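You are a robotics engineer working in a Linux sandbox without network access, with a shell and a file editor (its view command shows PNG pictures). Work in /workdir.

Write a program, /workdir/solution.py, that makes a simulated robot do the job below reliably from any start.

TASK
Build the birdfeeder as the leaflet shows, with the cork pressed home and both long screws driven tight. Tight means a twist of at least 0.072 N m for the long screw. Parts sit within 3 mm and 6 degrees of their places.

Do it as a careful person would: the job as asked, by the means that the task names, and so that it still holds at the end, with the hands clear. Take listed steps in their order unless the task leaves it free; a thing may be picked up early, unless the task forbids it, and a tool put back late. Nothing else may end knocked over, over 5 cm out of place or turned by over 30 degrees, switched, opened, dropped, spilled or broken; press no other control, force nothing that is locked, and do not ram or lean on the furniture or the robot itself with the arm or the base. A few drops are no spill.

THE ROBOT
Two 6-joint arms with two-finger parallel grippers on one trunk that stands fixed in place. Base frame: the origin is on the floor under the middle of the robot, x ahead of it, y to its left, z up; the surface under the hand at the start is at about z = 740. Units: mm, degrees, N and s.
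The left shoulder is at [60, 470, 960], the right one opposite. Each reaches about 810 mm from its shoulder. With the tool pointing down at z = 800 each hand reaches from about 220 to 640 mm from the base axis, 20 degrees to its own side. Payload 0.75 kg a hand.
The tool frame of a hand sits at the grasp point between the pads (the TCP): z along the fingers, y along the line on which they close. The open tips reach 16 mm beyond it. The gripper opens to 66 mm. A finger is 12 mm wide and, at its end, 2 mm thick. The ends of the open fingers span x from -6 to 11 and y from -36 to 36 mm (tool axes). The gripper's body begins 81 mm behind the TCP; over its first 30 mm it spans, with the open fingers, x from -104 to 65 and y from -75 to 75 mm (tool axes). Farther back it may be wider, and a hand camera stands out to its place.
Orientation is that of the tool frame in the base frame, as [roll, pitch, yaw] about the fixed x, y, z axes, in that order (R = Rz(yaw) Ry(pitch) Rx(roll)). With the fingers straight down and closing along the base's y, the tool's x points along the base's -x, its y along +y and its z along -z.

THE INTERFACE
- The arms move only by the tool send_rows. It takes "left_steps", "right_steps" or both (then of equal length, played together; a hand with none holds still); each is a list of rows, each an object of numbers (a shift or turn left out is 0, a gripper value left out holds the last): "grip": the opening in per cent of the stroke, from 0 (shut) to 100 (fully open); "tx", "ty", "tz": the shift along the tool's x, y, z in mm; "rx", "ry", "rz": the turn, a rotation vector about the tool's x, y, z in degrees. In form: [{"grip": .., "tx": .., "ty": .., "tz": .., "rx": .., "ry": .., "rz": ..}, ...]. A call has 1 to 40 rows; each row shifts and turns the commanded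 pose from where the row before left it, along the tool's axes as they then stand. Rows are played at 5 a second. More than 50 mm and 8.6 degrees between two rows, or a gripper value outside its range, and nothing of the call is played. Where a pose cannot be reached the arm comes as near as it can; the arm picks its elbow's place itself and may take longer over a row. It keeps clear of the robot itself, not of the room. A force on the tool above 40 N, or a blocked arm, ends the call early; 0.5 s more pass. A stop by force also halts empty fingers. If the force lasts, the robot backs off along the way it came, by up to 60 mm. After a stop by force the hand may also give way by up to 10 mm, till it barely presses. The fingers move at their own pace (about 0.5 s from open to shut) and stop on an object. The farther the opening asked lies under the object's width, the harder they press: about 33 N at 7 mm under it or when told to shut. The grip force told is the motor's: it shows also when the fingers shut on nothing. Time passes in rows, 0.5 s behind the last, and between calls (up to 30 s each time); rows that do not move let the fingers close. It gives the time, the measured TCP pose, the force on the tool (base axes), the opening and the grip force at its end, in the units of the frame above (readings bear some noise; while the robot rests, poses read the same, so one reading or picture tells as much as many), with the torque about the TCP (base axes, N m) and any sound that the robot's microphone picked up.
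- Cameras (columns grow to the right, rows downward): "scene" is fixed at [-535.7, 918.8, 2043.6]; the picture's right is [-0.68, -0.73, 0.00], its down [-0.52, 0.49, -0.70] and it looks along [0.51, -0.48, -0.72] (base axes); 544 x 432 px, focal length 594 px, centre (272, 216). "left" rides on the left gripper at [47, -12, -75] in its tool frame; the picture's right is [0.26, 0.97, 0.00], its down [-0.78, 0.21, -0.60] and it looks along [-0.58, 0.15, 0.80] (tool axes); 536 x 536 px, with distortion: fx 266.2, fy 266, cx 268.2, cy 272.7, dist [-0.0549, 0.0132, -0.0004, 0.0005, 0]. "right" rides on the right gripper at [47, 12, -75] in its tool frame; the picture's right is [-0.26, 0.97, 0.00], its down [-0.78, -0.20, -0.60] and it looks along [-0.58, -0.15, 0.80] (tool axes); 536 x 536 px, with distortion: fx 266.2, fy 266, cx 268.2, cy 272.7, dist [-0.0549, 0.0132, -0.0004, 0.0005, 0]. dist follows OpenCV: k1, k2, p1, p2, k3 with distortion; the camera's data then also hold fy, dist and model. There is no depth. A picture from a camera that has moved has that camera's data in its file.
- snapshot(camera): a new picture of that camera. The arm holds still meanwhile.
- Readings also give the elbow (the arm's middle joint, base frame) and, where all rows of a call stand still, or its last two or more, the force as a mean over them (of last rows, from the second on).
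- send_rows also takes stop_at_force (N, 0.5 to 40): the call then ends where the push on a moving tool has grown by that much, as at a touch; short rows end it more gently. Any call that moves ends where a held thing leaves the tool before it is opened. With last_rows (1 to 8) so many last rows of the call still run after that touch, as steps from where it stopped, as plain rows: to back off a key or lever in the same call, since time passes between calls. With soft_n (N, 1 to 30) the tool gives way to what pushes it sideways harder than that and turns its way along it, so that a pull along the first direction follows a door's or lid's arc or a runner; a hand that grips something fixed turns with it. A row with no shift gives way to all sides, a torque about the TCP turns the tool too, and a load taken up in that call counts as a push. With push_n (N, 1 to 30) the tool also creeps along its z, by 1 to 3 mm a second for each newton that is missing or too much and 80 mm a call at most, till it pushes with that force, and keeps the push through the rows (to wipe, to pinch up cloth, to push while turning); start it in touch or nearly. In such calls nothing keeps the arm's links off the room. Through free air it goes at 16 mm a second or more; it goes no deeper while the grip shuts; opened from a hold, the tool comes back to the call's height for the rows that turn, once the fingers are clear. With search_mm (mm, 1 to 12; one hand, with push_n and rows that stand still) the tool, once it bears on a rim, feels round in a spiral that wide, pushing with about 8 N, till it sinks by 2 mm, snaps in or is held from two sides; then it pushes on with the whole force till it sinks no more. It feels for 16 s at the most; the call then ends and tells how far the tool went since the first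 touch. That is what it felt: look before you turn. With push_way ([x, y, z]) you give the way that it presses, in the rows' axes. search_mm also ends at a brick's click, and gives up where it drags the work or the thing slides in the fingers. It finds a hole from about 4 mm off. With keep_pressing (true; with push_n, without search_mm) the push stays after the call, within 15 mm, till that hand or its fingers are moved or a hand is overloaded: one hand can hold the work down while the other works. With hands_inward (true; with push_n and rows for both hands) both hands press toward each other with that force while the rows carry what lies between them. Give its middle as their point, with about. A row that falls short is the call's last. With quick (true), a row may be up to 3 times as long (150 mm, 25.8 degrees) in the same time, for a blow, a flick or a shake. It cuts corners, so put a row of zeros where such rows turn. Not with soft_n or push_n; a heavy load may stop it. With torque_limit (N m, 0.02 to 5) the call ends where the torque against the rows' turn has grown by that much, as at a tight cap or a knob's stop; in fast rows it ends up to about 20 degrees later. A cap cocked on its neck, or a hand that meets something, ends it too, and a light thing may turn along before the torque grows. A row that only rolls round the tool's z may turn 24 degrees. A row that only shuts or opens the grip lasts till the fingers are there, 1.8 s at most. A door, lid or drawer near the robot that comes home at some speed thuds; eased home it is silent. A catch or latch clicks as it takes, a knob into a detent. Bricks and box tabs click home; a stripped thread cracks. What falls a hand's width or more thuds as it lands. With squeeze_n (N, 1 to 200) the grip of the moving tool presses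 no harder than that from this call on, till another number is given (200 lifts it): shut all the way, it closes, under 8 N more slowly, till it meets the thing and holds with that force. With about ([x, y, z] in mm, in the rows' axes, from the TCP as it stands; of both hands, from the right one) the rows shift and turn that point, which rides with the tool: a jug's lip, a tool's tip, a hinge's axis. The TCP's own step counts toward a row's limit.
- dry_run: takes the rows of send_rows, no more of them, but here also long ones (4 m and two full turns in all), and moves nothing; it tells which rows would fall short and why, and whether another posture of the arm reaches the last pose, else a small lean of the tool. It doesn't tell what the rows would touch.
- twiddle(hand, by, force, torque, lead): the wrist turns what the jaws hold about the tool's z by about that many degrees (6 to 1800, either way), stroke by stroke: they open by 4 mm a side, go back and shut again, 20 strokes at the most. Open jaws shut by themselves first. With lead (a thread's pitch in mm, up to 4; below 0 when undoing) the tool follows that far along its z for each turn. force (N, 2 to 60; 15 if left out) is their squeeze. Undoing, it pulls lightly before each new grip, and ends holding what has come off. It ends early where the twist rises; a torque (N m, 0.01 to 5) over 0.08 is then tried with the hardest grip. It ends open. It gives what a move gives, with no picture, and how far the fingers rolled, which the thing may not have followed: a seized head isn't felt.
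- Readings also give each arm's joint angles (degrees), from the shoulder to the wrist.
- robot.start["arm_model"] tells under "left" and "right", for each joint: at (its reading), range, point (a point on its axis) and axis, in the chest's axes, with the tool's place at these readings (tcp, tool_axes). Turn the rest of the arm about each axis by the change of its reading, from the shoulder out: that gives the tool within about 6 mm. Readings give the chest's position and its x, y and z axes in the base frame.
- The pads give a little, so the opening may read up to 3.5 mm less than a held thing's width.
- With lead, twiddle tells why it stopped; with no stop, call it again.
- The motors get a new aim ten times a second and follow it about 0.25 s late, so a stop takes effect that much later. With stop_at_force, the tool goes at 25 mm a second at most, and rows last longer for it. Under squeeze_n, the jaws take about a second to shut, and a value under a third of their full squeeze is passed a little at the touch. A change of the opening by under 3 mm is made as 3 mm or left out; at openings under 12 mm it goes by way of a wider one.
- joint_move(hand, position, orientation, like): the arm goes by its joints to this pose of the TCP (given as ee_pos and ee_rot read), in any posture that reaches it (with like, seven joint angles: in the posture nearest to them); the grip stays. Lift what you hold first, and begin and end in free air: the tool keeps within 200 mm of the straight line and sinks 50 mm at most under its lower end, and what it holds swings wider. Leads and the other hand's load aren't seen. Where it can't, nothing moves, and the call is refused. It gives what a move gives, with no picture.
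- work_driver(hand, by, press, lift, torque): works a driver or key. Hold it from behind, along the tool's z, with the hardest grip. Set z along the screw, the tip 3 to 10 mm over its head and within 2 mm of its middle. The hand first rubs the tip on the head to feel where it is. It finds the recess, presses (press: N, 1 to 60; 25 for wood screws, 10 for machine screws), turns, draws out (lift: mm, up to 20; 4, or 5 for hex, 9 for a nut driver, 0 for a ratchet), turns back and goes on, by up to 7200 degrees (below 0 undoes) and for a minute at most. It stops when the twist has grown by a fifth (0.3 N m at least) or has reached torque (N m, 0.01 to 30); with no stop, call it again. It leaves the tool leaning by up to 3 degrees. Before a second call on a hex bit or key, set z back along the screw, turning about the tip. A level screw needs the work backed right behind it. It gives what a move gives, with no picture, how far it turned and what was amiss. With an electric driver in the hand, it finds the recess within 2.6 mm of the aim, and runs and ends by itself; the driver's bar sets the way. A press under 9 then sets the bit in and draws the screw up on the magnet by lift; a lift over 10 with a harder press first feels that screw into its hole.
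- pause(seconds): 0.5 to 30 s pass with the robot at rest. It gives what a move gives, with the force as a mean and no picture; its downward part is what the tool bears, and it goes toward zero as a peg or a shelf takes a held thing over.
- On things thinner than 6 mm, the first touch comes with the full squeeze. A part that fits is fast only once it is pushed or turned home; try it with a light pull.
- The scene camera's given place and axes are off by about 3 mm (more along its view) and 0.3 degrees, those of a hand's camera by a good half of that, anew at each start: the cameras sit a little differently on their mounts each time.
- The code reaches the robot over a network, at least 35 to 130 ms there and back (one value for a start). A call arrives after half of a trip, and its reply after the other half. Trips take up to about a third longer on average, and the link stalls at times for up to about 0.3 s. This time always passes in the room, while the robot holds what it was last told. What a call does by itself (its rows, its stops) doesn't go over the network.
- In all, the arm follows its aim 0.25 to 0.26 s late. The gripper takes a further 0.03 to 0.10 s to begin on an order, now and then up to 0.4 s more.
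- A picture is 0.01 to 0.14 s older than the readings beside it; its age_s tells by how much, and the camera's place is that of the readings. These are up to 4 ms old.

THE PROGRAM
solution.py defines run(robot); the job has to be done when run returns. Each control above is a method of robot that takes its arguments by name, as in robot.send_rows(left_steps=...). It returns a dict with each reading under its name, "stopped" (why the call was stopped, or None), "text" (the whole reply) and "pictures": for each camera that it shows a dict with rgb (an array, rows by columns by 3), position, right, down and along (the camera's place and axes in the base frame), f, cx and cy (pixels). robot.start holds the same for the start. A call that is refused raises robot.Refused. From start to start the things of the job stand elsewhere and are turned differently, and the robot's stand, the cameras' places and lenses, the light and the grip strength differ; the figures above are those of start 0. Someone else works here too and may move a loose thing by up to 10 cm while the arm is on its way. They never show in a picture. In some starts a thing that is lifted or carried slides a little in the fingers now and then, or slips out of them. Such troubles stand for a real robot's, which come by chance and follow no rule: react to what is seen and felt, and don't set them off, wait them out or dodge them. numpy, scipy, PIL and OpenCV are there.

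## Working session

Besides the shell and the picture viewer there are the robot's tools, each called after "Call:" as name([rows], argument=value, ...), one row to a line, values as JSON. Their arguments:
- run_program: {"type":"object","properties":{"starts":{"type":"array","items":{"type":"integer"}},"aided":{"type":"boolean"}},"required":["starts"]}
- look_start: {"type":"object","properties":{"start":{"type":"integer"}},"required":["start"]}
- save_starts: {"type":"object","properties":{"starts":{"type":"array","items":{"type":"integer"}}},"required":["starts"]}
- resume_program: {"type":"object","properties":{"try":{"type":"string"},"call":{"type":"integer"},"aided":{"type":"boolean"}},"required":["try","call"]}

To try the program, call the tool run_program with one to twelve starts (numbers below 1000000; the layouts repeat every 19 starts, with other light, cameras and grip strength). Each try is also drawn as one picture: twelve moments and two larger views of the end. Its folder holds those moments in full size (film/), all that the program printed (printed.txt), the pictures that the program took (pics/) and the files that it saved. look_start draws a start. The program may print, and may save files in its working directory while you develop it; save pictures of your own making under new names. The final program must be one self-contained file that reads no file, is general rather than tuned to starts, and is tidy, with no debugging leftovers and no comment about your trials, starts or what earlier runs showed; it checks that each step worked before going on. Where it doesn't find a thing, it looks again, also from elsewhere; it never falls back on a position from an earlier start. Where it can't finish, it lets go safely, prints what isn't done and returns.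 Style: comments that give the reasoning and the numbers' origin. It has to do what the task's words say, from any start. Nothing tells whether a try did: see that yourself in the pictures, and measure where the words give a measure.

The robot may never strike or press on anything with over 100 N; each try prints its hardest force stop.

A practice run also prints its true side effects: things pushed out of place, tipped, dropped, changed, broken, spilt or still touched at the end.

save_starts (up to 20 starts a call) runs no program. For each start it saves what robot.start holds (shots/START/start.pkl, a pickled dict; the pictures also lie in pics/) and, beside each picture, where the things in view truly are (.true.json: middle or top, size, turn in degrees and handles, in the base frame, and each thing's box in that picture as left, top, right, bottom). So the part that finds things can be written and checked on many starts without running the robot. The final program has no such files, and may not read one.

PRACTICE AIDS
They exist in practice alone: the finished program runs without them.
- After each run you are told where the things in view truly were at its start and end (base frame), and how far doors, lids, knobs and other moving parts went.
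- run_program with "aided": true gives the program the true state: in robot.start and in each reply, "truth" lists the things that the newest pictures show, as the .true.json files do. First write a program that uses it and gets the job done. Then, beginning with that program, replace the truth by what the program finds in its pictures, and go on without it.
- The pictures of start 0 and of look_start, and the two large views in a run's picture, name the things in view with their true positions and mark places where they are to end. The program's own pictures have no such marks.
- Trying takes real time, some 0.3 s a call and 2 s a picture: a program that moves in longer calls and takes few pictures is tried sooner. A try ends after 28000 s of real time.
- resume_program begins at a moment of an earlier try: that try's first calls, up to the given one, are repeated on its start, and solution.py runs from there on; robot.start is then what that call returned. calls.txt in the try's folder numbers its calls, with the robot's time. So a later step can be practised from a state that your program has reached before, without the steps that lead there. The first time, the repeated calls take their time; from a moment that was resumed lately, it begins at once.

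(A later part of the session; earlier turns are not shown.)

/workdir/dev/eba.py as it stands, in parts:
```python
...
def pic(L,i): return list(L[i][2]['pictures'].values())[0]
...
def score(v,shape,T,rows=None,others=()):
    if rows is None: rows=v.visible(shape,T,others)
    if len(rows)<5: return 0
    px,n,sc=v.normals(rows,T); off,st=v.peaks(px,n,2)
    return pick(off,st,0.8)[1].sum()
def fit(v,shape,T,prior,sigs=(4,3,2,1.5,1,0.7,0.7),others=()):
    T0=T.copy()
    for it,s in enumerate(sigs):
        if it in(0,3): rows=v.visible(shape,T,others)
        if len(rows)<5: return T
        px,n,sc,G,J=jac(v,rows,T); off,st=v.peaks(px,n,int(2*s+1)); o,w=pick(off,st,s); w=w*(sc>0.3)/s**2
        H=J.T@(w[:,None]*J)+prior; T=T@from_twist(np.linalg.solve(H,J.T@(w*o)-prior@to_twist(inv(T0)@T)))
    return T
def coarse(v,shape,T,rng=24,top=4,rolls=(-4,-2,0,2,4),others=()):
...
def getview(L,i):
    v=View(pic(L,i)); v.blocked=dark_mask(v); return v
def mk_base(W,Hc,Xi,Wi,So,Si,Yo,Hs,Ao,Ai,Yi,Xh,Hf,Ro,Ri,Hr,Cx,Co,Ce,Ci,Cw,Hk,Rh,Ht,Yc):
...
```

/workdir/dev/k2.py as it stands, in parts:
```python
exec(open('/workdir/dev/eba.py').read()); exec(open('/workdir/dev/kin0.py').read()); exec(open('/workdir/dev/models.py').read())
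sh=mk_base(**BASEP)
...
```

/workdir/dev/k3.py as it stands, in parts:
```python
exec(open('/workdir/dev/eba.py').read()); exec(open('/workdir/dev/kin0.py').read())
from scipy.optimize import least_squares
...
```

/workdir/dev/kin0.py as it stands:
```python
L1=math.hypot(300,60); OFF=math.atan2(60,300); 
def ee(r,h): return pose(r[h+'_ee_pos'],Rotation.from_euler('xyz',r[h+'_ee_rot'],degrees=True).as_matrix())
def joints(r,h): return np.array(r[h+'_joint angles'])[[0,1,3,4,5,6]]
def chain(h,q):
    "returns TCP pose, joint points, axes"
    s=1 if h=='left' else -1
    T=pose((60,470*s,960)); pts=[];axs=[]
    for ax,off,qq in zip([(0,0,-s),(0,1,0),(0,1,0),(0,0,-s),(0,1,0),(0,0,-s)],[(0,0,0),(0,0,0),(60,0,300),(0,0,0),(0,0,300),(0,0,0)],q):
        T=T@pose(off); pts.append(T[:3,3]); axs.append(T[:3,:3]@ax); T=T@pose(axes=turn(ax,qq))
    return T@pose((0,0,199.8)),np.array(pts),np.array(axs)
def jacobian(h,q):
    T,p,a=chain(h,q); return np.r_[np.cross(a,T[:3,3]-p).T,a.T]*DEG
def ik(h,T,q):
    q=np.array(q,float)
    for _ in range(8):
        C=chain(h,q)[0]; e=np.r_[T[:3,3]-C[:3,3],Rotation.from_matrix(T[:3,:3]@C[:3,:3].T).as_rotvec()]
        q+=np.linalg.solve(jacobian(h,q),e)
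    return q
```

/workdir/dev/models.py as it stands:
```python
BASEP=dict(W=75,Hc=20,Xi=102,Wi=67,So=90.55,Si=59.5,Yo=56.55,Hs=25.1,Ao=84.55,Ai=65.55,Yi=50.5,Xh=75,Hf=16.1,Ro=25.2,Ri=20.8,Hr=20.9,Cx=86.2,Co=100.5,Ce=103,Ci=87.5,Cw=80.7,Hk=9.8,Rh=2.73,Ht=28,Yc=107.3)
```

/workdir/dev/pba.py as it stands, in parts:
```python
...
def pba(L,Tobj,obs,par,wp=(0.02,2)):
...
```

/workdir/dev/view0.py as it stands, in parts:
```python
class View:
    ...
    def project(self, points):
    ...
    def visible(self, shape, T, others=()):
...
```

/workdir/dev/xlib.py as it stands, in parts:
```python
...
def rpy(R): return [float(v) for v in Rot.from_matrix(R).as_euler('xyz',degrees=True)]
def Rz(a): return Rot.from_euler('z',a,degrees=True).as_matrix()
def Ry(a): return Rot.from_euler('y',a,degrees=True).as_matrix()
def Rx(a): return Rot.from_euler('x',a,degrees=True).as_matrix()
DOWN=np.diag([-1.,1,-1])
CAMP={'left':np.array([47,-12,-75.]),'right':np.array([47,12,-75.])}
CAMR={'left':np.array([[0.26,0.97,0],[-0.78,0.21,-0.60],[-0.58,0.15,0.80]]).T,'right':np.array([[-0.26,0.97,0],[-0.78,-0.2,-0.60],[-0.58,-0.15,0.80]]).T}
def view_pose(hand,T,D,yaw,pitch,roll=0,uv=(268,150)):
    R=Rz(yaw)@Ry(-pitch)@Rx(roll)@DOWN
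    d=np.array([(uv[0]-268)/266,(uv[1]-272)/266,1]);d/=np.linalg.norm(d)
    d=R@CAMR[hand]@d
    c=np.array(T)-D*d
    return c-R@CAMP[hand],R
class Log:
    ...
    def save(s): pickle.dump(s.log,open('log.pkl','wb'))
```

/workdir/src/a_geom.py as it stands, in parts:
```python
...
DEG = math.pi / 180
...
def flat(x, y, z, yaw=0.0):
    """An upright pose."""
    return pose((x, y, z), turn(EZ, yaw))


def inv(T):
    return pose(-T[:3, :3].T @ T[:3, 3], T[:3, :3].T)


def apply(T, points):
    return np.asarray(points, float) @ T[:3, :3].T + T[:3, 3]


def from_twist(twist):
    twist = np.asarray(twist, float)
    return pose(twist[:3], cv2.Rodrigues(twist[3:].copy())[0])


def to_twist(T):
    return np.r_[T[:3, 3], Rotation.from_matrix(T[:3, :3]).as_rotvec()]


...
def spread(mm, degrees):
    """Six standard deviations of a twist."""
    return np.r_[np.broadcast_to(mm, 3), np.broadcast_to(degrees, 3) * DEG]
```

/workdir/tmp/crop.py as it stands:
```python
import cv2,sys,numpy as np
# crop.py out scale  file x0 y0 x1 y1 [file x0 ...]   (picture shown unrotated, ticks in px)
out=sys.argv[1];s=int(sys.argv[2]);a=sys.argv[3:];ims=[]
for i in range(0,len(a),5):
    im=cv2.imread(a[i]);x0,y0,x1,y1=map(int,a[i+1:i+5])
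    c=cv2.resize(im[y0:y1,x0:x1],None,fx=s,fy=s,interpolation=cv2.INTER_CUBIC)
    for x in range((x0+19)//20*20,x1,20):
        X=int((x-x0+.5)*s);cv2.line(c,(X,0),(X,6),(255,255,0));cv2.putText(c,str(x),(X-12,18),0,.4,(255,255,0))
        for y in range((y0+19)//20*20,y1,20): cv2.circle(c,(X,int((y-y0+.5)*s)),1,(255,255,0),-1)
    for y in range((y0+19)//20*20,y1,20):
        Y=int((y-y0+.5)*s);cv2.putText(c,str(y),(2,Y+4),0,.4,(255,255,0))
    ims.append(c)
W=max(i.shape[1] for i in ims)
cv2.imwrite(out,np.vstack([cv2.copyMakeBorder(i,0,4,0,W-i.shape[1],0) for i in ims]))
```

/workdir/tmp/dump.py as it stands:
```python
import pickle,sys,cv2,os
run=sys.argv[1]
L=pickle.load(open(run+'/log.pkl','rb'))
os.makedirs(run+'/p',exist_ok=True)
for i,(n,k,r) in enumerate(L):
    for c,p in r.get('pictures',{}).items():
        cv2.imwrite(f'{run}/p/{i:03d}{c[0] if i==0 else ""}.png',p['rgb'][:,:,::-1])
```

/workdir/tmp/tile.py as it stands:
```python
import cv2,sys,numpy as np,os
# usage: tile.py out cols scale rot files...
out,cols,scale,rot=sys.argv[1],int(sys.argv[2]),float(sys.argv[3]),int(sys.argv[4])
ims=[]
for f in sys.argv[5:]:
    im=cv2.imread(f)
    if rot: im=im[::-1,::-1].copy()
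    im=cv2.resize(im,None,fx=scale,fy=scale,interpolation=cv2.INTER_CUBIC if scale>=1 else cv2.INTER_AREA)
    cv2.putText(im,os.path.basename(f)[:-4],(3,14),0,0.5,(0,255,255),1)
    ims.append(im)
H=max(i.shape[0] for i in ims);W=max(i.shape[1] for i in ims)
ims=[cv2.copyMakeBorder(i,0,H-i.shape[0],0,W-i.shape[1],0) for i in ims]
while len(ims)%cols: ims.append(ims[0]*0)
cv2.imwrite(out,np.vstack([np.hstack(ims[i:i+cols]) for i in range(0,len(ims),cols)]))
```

```bash
cd /workdir
cat > solution.py <<'E'
import sys; sys.path.insert(0,'/workdir/dev')
from xlib import *
def run(robot):
    r=Log(robot)
    tr={}
    for t in robot.start['truth']: tr.setdefault(t['name'],[]).append(t)
    def go(h,p,R,shot=True,tag=''):
        try:
            r.joint_move(hand=h,position=[float(v) for v in p],orientation=rpy(R))
            if shot: r.pause(seconds=0.5); r.snapshot(camera=h); print(len(r.log)-1,tag,end='; ')
            return True
        except robot.Refused as e: pass
    def up(h,z=1000):
        p=np.array(r.last[h+'_ee_pos']);p[2]=z
        go(h,p,Rot.from_euler('xyz',r.last[h+'_ee_rot'],degrees=True).as_matrix(),False)
    def views(h,T,L,zmin,tag):
        first=True
        for D,yaw,pitch,roll in L:
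            while True:
                p,R=view_pose(h,T,D,yaw,pitch,roll)
                if p[2]>zmin: break
                D+=5
            if first: go(h,[p[0],p[1],1000],R,False); first=False
            go(h,p,R,tag=tag)
        up(h)
    rng=np.random.default_rng(1)
    B=np.array(tr['feeder base'][0]['centre'])
    C=lambda n,i=0:np.array(tr[n][i]['centre'])
    try:
        go('right',[250,-400,1060],Rz(-20)@DOWN,False)
        for h,s in (('left',1),('right',-1)):
            n=0
            while n<12:
                p=np.array([rng.uniform(220,470),s*rng.uniform(-50,330) +B[1],rng.uniform(905,1050)])
                if h=='right' and p[0]>400 and p[1]<-170: continue
                d=B-p
                yaw=np.degrees(np.arctan2(d[1],d[0]))+rng.uniform(-35,35) if np.hypot(*d[:2])>60 else rng.uniform(-120,120)
                R=Rz(yaw)@Ry(-rng.uniform(-12,30))@Rx(rng.uniform(-15,15))@DOWN
                c=(R@CAMR[h]).T@(B-p-R@CAMP[h])
                if not(abs(c[0]/c[2])<0.5 and -0.7<c[1]/c[2]<-0.1): continue
                if np.linalg.norm(p-200*R[:,2]-[60,s*470,960])>590: continue
                n+=bool(go(h,p,R,tag='cal'))
            if h=='left':
                views(h,C('feeder gable',1)+(0,0,20),[(110,0,-10,0),(120,45,10,0),(130,80,30,0),(130,120,20,0),(130,170,0,0),(130,-45,20,0),(130,-90,30,0),(130,-140,10,0)],870,'gable')
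                views(h,C('clear pane')+(30,0,0),[(150,0,-10,0),(170,0,35,0),(170,-45,30,0),(170,-90,30,0),(150,45,15,0),(150,90,10,0),(150,-140,0,0)],875,'pane')
                views(h,[320,340,750],[(170,0,-10,0),(170,-45,20,0),(170,-90,20,0),(170,45,10,0),(170,-150,10,0)],865,'rack')
                views(h,C('filler cork'),[(120,-90,-10,0),(130,-45,35,0),(130,-90,35,0),(130,0,35,0)],835,'cork')
                views(h,C('seed wedge'),[(120,-45,-10,0),(140,-100,30,0),(140,-45,20,0),(140,-160,15,0),(140,-130,25,0)],810,'wedge')
                views(h,[170,200,780],[(300,-90,20,0),(300,-150,20,0),(300,-200,10,0)],950,'stand')
                go(h,[250,400,1060],Rz(20)@DOWN,False)
            else:
                views(h,C('green feeder roof'),[(230,0,-10,0),(150,45,0,0),(200,90,20,0),(200,90,45,0),(180,45,25,0),(180,140,15,0),(180,180,10,0),(180,-60,5,0)],830,'roof')
                views(h,C('feeder hanger'),[(150,90,-10,0),(160,0,25,0),(160,45,10,0),(160,45,35,0),(160,90,25,0),(160,130,15,0),(160,170,5,0)],850,'hanger')
                views(h,C('long screw')+(0,-25,30),[(130,45,10,0),(130,20,35,0),(150,45,45,0),(130,80,25,0)],905,'screw')
                up(h,1050)
                views(h,C('electric cross screwdriver'),[(200,0,10,0),(220,0,25,0),(220,-30,25,0),(220,45,25,0),(220,90,15,0)],1010,'driver')
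                go(h,[350,-300,1030],DOWN,False)
                for y,yaw in((-283,0),(-200,-30),(-380,30)): go(h,[380,y,900],Rz(yaw)@Ry(-35)@DOWN,tag='driverlow')
        go('right',[330,-150,1030],DOWN,False)
        go('left',[330,130,990],Rz(-90)@Ry(-55)@DOWN,False)
        for yaw in (0,90,180,-90,45):
            go('right',[330,-130,1000],Rz(yaw)@DOWN,False); r.pause(seconds=0.5); r.snapshot(camera='left'); print(len(r.log)-1,'grip',end='; ')
        r.send_rows(right_steps=[{'grip':15}]*3); r.snapshot(camera='left')
        go('right',[330,-130,1000],Rz(0)@DOWN,False); r.pause(seconds=0.5); r.snapshot(camera='left')
        go('right',[330,-130,1000],Rz(90)@DOWN,False); r.pause(seconds=0.5); r.snapshot(camera='left'); print(len(r.log)-1,'grip',end='; ')
    finally: r.save()
E
```

```text
(no output)
```

Call:
run_program(starts=[5], aided=true)

```text
start 5: the program ran to its end; ended at 316 s after 298 calls; force stops 0; side effects: none; picture: runs/006_start5/film.png
truly, at the start (base frame, mm): feeder base middle [443.0, 48.0, 754.0], turned -79.0 degrees; seed wedge middle [255.0, 87.0, 756.0], turned -109.0 degrees; feeder gable middle [473.0, 521.0, 790.0], turned -72.0 degrees; clear pane middle [460.0, 315.0, 782.0], turned -90.0 degrees; feeder perch middle [244.0, 327.0, 746.0], turned -78.0 degrees; feeder gable middle [309.0, 494.0, 790.0], turned -82.0 degrees; clear pane middle [520.0, 315.0, 782.0], turned -90.0 degrees; feeder perch middle [349.0, 340.0, 756.0], turned -90.0 degrees; green feeder roof middle [305.0, -219.0, 761.0], turned -92.0 degrees; feeder hanger middle [428.0, -191.0, 771.0], turned -85.0 degrees; filler cork middle [403.0, 250.0, 752.0], turned -101.0 degrees; long screw middle [530.0, -110.0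, 812.0], turned -90.0 degrees; long screw middle [530.0, -160.0, 812.0], turned -90.0 degrees; electric cross screwdriver middle [529.0, -283.0, 899.0], turned -90.0 degrees; way bar (green end pushed in: it drives in; red: o middle [524.0, -283.0, 848.0], slid to 5.0 (shut -5.0, open 5.0); cross screwdriver middle [530.0, -366.0, 841.0], turned -90.0 degrees
truly, at the end (base frame, mm): feeder base middle [443.0, 48.0, 754.0], turned -79.0 degrees; seed wedge middle [255.0, 87.0, 756.0], turned -109.0 degrees; feeder gable middle [473.0, 521.0, 790.0], turned -72.0 degrees; clear pane middle [460.0, 315.0, 782.0], turned -90.0 degrees; feeder perch middle [244.0, 327.0, 746.0], turned -78.0 degrees; feeder gable middle [309.0, 494.0, 790.0], turned -82.0 degrees; clear pane middle [520.0, 315.0, 782.0], turned -90.0 degrees; feeder perch middle [349.0, 340.0, 756.0], turned -90.0 degrees; green feeder roof middle [262.0, -273.0, 761.0], turned -93.0 degrees; feeder hanger middle [428.0, -191.0, 771.0], turned -85.0 degrees; filler cork middle [403.0, 250.0, 752.0], turned -101.0 degrees; long screw middle [529.0, -110.0, 812.0], turned -90.0 degrees; long screw middle [530.0, -160.0, 812.0], turned -90.0 degrees; electric cross screwdriver middle [532.0, -285.0, 899.0], turned -89.0 degrees; way bar (green end pushed in: it drives in; red: o middle [526.0, -284.0, 849.0], slid to 5.0 (shut -5.0, open 5.0); electric cross screwdriver shaft middle [530.0, -283.0, 795.0], turned to -0.0 degrees (shut 0.0, open 360.0)
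truly, parts that move: way bar (green end pushed in: it drives in; red: o slides from -5 (shut) to 5 (open) mm: 5 at the start, 5 to 5 on the way, 5 at the end; electric cross screwdriver shaft turns from 0 (shut) to 360 (open) degrees: 0 at the start, 0 to 0 on the way, -0 at the end
4 cal; 7 cal; 10 cal; 13 cal; 16 cal; 19 cal; 22 cal; 25 cal; 28 cal; 31 cal; 34 cal; 37 cal; 41 gable; 44 gable; 47 gable; 50 gable; 53 gable; 56 gable; 59 gable; 62 gable; 67 pane; 70 pane; 73 pane; 76 pane; 79 pane; 82 pane; 85 pane; 90 rack; 93 rack; 96 rack; 99 rack; 102 rack; 107 cork; 110 cork; 113 cork; 116 cork; 121 wedge; 124 wedge; 127 wedge; 130 wedge; 133 wedge; 138 stand; 141 stand; 144 stand; 149 cal; 152 cal; 155 cal; 158 cal; 161 cal; 164 cal; 167 cal; 170 cal; 173 cal; 176 cal; 179 cal; 182 cal; 186 roof; 189 roof; 192 roof; 195 roof; 198 roof; 201 roof; 204 roof; 207 roof; 212 hanger; 215 hanger; 218 hanger; 221 hanger; 224 hanger; 227 hanger; 230 hanger; 235 screw; 238 screw; 241 screw; 244 screw; 250 driver; 253 driver; 256 driver; 259 driver; 262 driver; 267 driverlow; 270 driverlow; 273 driverlow; 278 grip; 281 grip; 284 grip; 287 grip; 290 grip; 298 grip;
```

```bash
cd /workdir; python3 tmp/dump.py runs/006_start5; cd runs/006_start5/p; python3 /workdir/tmp/tile.py /workdir/tmp/a.png 4 0.8 1 186.png 189.png 192.png 195.png 198.png 201.png 204.png 207.png 212.png 215.png 218.png 221.png 224.png 227.png 230.png 235.png; python3 /workdir/tmp/tile.py /workdir/tmp/b.png 4 0.8 1 138.png 141.png 144.png 267.png 270.png 273.png 278.png 281.png 284.png 287.png 295.png 298.png
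```

```text
(no output)
```

View /workdir/tmp/a.png

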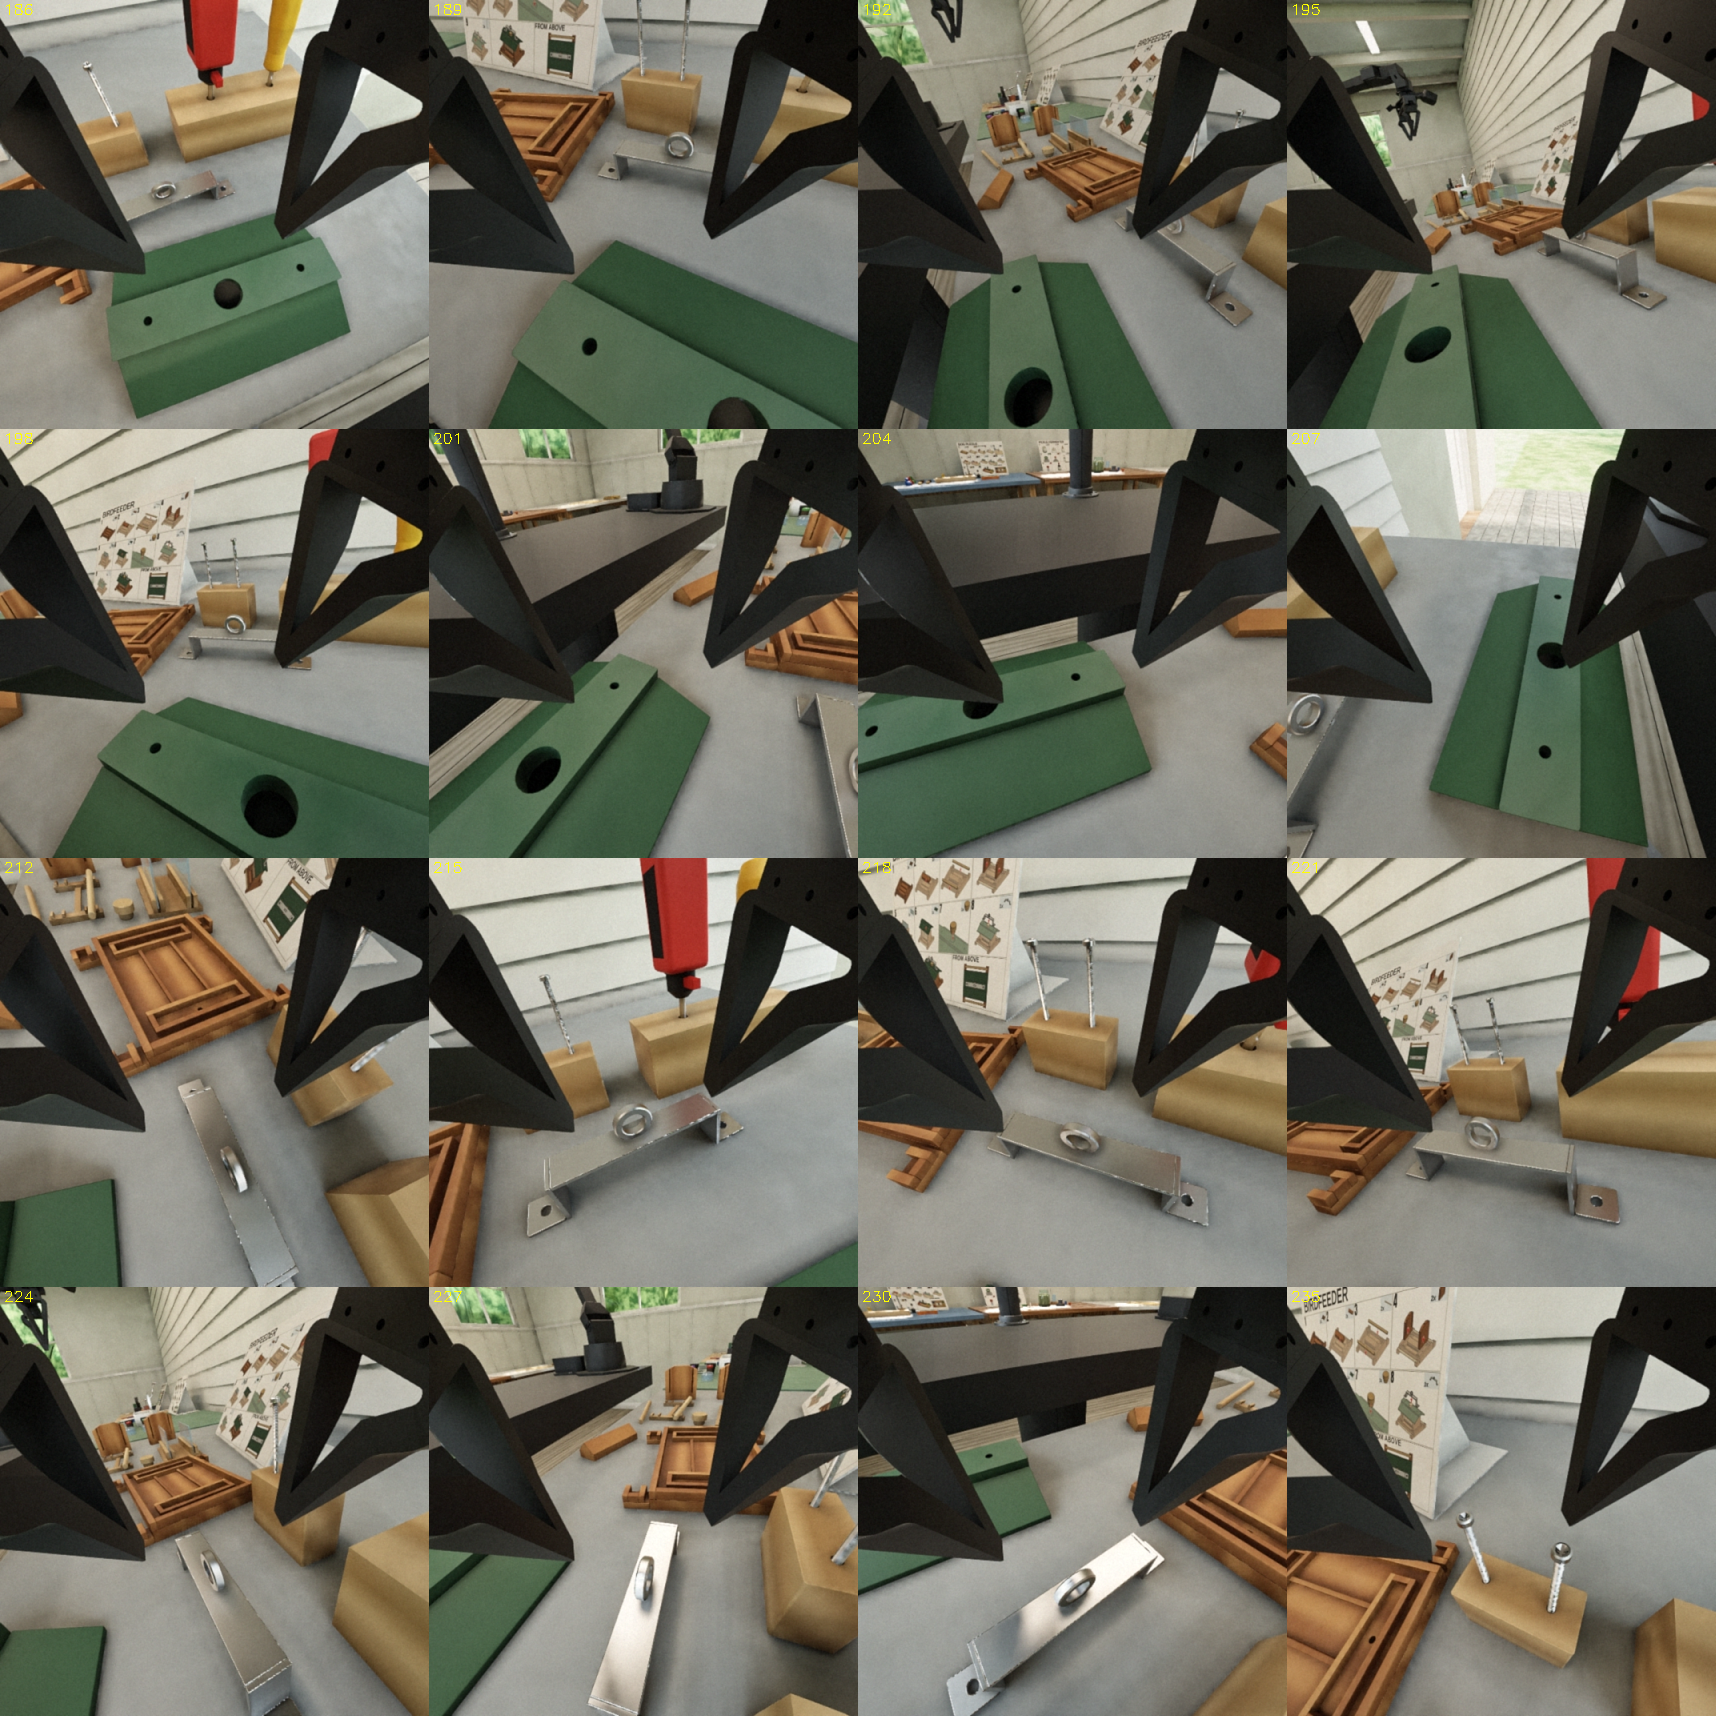

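View /workdir/tmp/b.png

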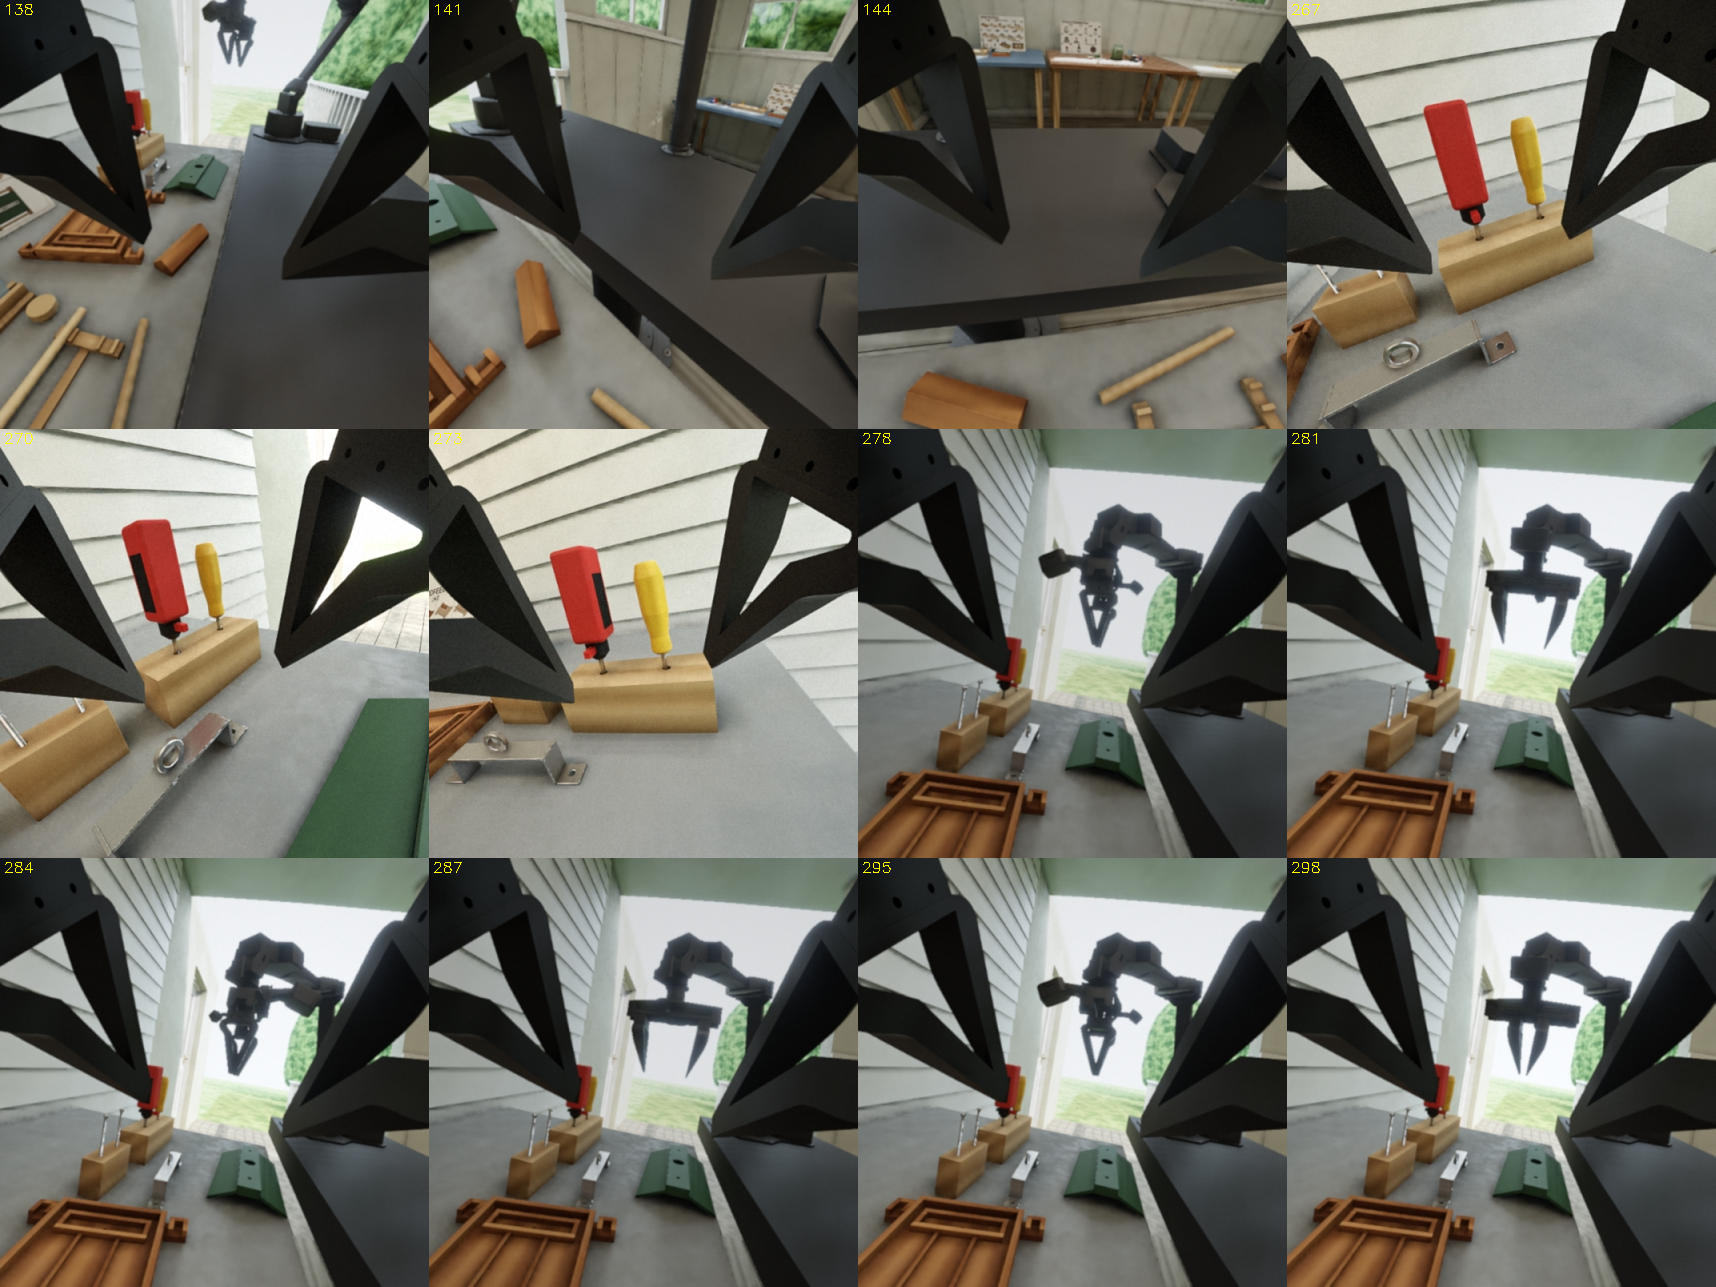

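```bash
cd /workdir; cat > dev/cal.py <<'E'
exec(open('/workdir/dev/eba.py').read()); exec(open('/workdir/dev/kin0.py').read()); exec(open('/workdir/dev/models.py').read())
from scipy.optimize import least_squares
run=sys.argv[1]
sh=mk_base(**BASEP)
L=pickle.load(open(f'/workdir/runs/{run}/log.pkl','rb'))
t=[t for t in L[0][2]['truth'] if t['name']=='feeder base'][0]; B=flat(*t['centre'][:2],740,t['yaw'])
ids=[i for i,(nm,k,r) in enumerate(L) if nm=='snapshot']
H={i:L[i][1]['camera'] for i in ids}; G={i:View(pic(L,i)).given for i in ids}
Mn={h:from_twist(np.mean([to_twist(inv(ee(L[i-1][2],h))@G[i]) for i in ids if H[i]==h],0)) for h in('left','right')}
Q={i:ik(H[i],G[i]@inv(Mn[H[i]]),joints(L[i-1][2],H[i])) for i in ids}
Qe={i:ik(H[i],ee(L[i-1][2],H[i]),joints(L[i-1][2],H[i])) for i in ids}
Qj={i:joints(L[i-1][2],H[i]) for i in ids}
S=[1,1,1,DEG,DEG,DEG]
def camera(p,i,Q=Q):
    k=12*(H[i]=='right'); return chain(H[i],Q[i]+p[k:k+6])[0]@Mn[H[i]]@from_twist(p[k+6:k+12]*S)
obs={}
def solve(p,Q=Q):
    def res(p,show=False):
        Bt=B@from_twist([p[24],p[25],0,0,0,p[26]*DEG])
        R=np.array([to_twist(inv(camera(p,i,Q))@Bt@inv(T))/S for i,T in obs.items()])
        if show: return R
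        return np.r_[(R/[.5,.5,.5,.1,.1,.1]).ravel(),p/np.r_[[2]*6,2,2,2,.2,.2,.2,[2]*6,2,2,2,.2,.2,.2,.3,.3,.3]]
    s=least_squares(res,p,loss='soft_l1'); return s.x,res(s.x,True)
p=np.zeros(27);cnt={'left':0,'right':0}
for i in [i for i in ids if i<38 or 148<i<183]:
    v=getview(L,i); T0=inv(camera(p,i))@B
    C=[fit(v,sh,T,np.diag(1/spread(5,3)**2)) for T in (coarse(v,sh,T0,10,4,(-1,0,1)) if cnt[H[i]]>2 else coarse(v,sh,T0,26,6,(-5,-3,-1,1,3,5)))]
    T=max(C,key=lambda T:score(v,sh,T)); T=fit(v,sh,T,np.diag(1/spread(5,3)**2),(1,.7,.5,.5,.5)); q=score(v,sh,T)/len(v.visible(sh,T))
    if q>0.7: obs[i]=T; cnt[H[i]]+=1; p,R=solve(p)
print(cnt,p,R.std(0)); print('ee',solve(p,Qe)[1].std(0),'joints',solve(p,Qj)[1].std(0)); print({h:to_twist(Mn[h]) for h in Mn})
pickle.dump(dict(cams={i:camera(p,i) for i in ids},p=p,Mn=Mn),open(f'/workdir/tmp/cams_{run}.pkl','wb'))
E
export OMP_NUM_THREADS=1 OPENBLAS_NUM_THREADS=1; python3 dev/cal.py 006_start5
cat > dev/rect.py <<'E'
exec(open('/workdir/dev/eba.py').read()); exec(open('/workdir/dev/kin0.py').read()); exec(open('/workdir/dev/models.py').read())
L=pickle.load(open('/workdir/runs/006_start5/log.pkl','rb')); CAL=pickle.load(open('/workdir/tmp/cams_006_start5.pkl','rb')); cams=CAL['cams']
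def rect(i,T,ax,val,u0,u1,v0,v1,s=4,g=10,gain=1):
    "plane ax=val of frame T; u,v = remaining axes in order; v up"
    v=View(pic(L,i)); U,V=np.meshgrid(u0+(np.arange(int((u1-u0)*s))+.5)/s,v1-(np.arange(int((v1-v0)*s))+.5)/s)
    P=np.insert(np.c_[U.ravel(),V.ravel()],ax,val,1); px=v.project(apply(inv(cams[i])@T,P)).astype(np.float32).reshape(*U.shape,2)
    im=cv2.remap(v.rgb[:,:,::-1].copy(),px[...,0],px[...,1],cv2.INTER_CUBIC); im=cv2.convertScaleAbs(im,alpha=gain)
    for a in range(-(-u0//g)*g,u1,g):
        for b in range(-(-v0//g)*g,v1,g): cv2.circle(im,(int((a-u0)*s),int((v1-b)*s)),1+(a==0 or b==0),(255,255,0),-1)
        if a%(2*g)==0: cv2.putText(im,str(a),(int((a-u0)*s)-8,10),0,.35,(0,255,255))
    for b in range(-(-v0//g)*g,v1,g):
        if b%(2*g)==0: cv2.putText(im,str(b),(1,int((v1-b)*s)+3),0,.35,(0,255,255))
    cv2.putText(im,f'{i} {"xyz"[ax]}={val}',(20,im.shape[0]-5),0,.45,(0,0,255)); return im
def pack(ims,out,W=1700):
    rows=[[]]
    for im in ims:
        if sum(i.shape[1]+4 for i in rows[-1])+im.shape[1]>W: rows.append([])
        rows[-1].append(im)
    R=[]
    for r in rows:
        h=max(i.shape[0] for i in r); x=np.hstack([cv2.copyMakeBorder(i,0,h-i.shape[0]+4,0,4,0) for i in r]); R.append(cv2.copyMakeBorder(x,0,0,0,W+4-x.shape[1],0))
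    cv2.imwrite(out,np.vstack(R))
TG=flat(309,494,740,-82);TW=flat(255,87,740,-109);TR=flat(262,-273,740,-93);TH=flat(428,-191,740,-85);TC=flat(403,250,740);TP=flat(460,315,740,-90);TS=flat(530,-135,740,-90);TD=flat(530,-283,740,-90)
E
cat > tmp/t.py <<'E'
exec(open('/workdir/dev/rect.py').read())
pack([rect(47,TG,0,9,-60,60,-10,110),rect(41,TG,2,100,-20,20,-60,60),rect(124,TW,0,-59,-30,30,-5,45,6),rect(110,TC@flat(0,0,0,-45),0,0,-25,25,-5,35,6),rect(113,TC,1,0,-25,25,-5,35,6),
 rect(70,TP,1,-1.5,-90,90,-10,90),rect(73,TP,1,-1.5,-90,90,-10,90),rect(76,TP,0,-80,-30,90,-10,90),rect(186,TR,2,42,-120,120,-80,80,3),rect(207,TR,0,-110,-85,85,-10,50,4,gain=1.5),rect(221,TH,1,-12,-95,95,-5,70),rect(215,TH,1,0,-95,95,-5,70)],'/workdir/tmp/a.png')
E
python3 tmp/t.py
```

```text
{'left': 12, 'right': 12} [-0.03  0.07  0.32 -1.25 -0.72 -2.96  0.03  1.7  -1.05 -0.17  0.14  0.13 -0.46 -0.53  0.26  3.09 -2.23  2.75 -0.5  -0.93 -2.09  0.07  0.05  0.06 -2.79  3.35
 -0.06] [0.39 0.55 0.33 0.04 0.07 0.04]
ee [0.38 0.51 0.36 0.04 0.07 0.03] joints [0.41 0.52 0.4  0.05 0.08 0.06]
{'left': array([ 47.03, -12.76, -76.38,  -0.54,  -0.42,   1.26]), 'right': array([ 47.37,  12.1 , -74.03,  -0.45,  -0.58,   1.76])}
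```

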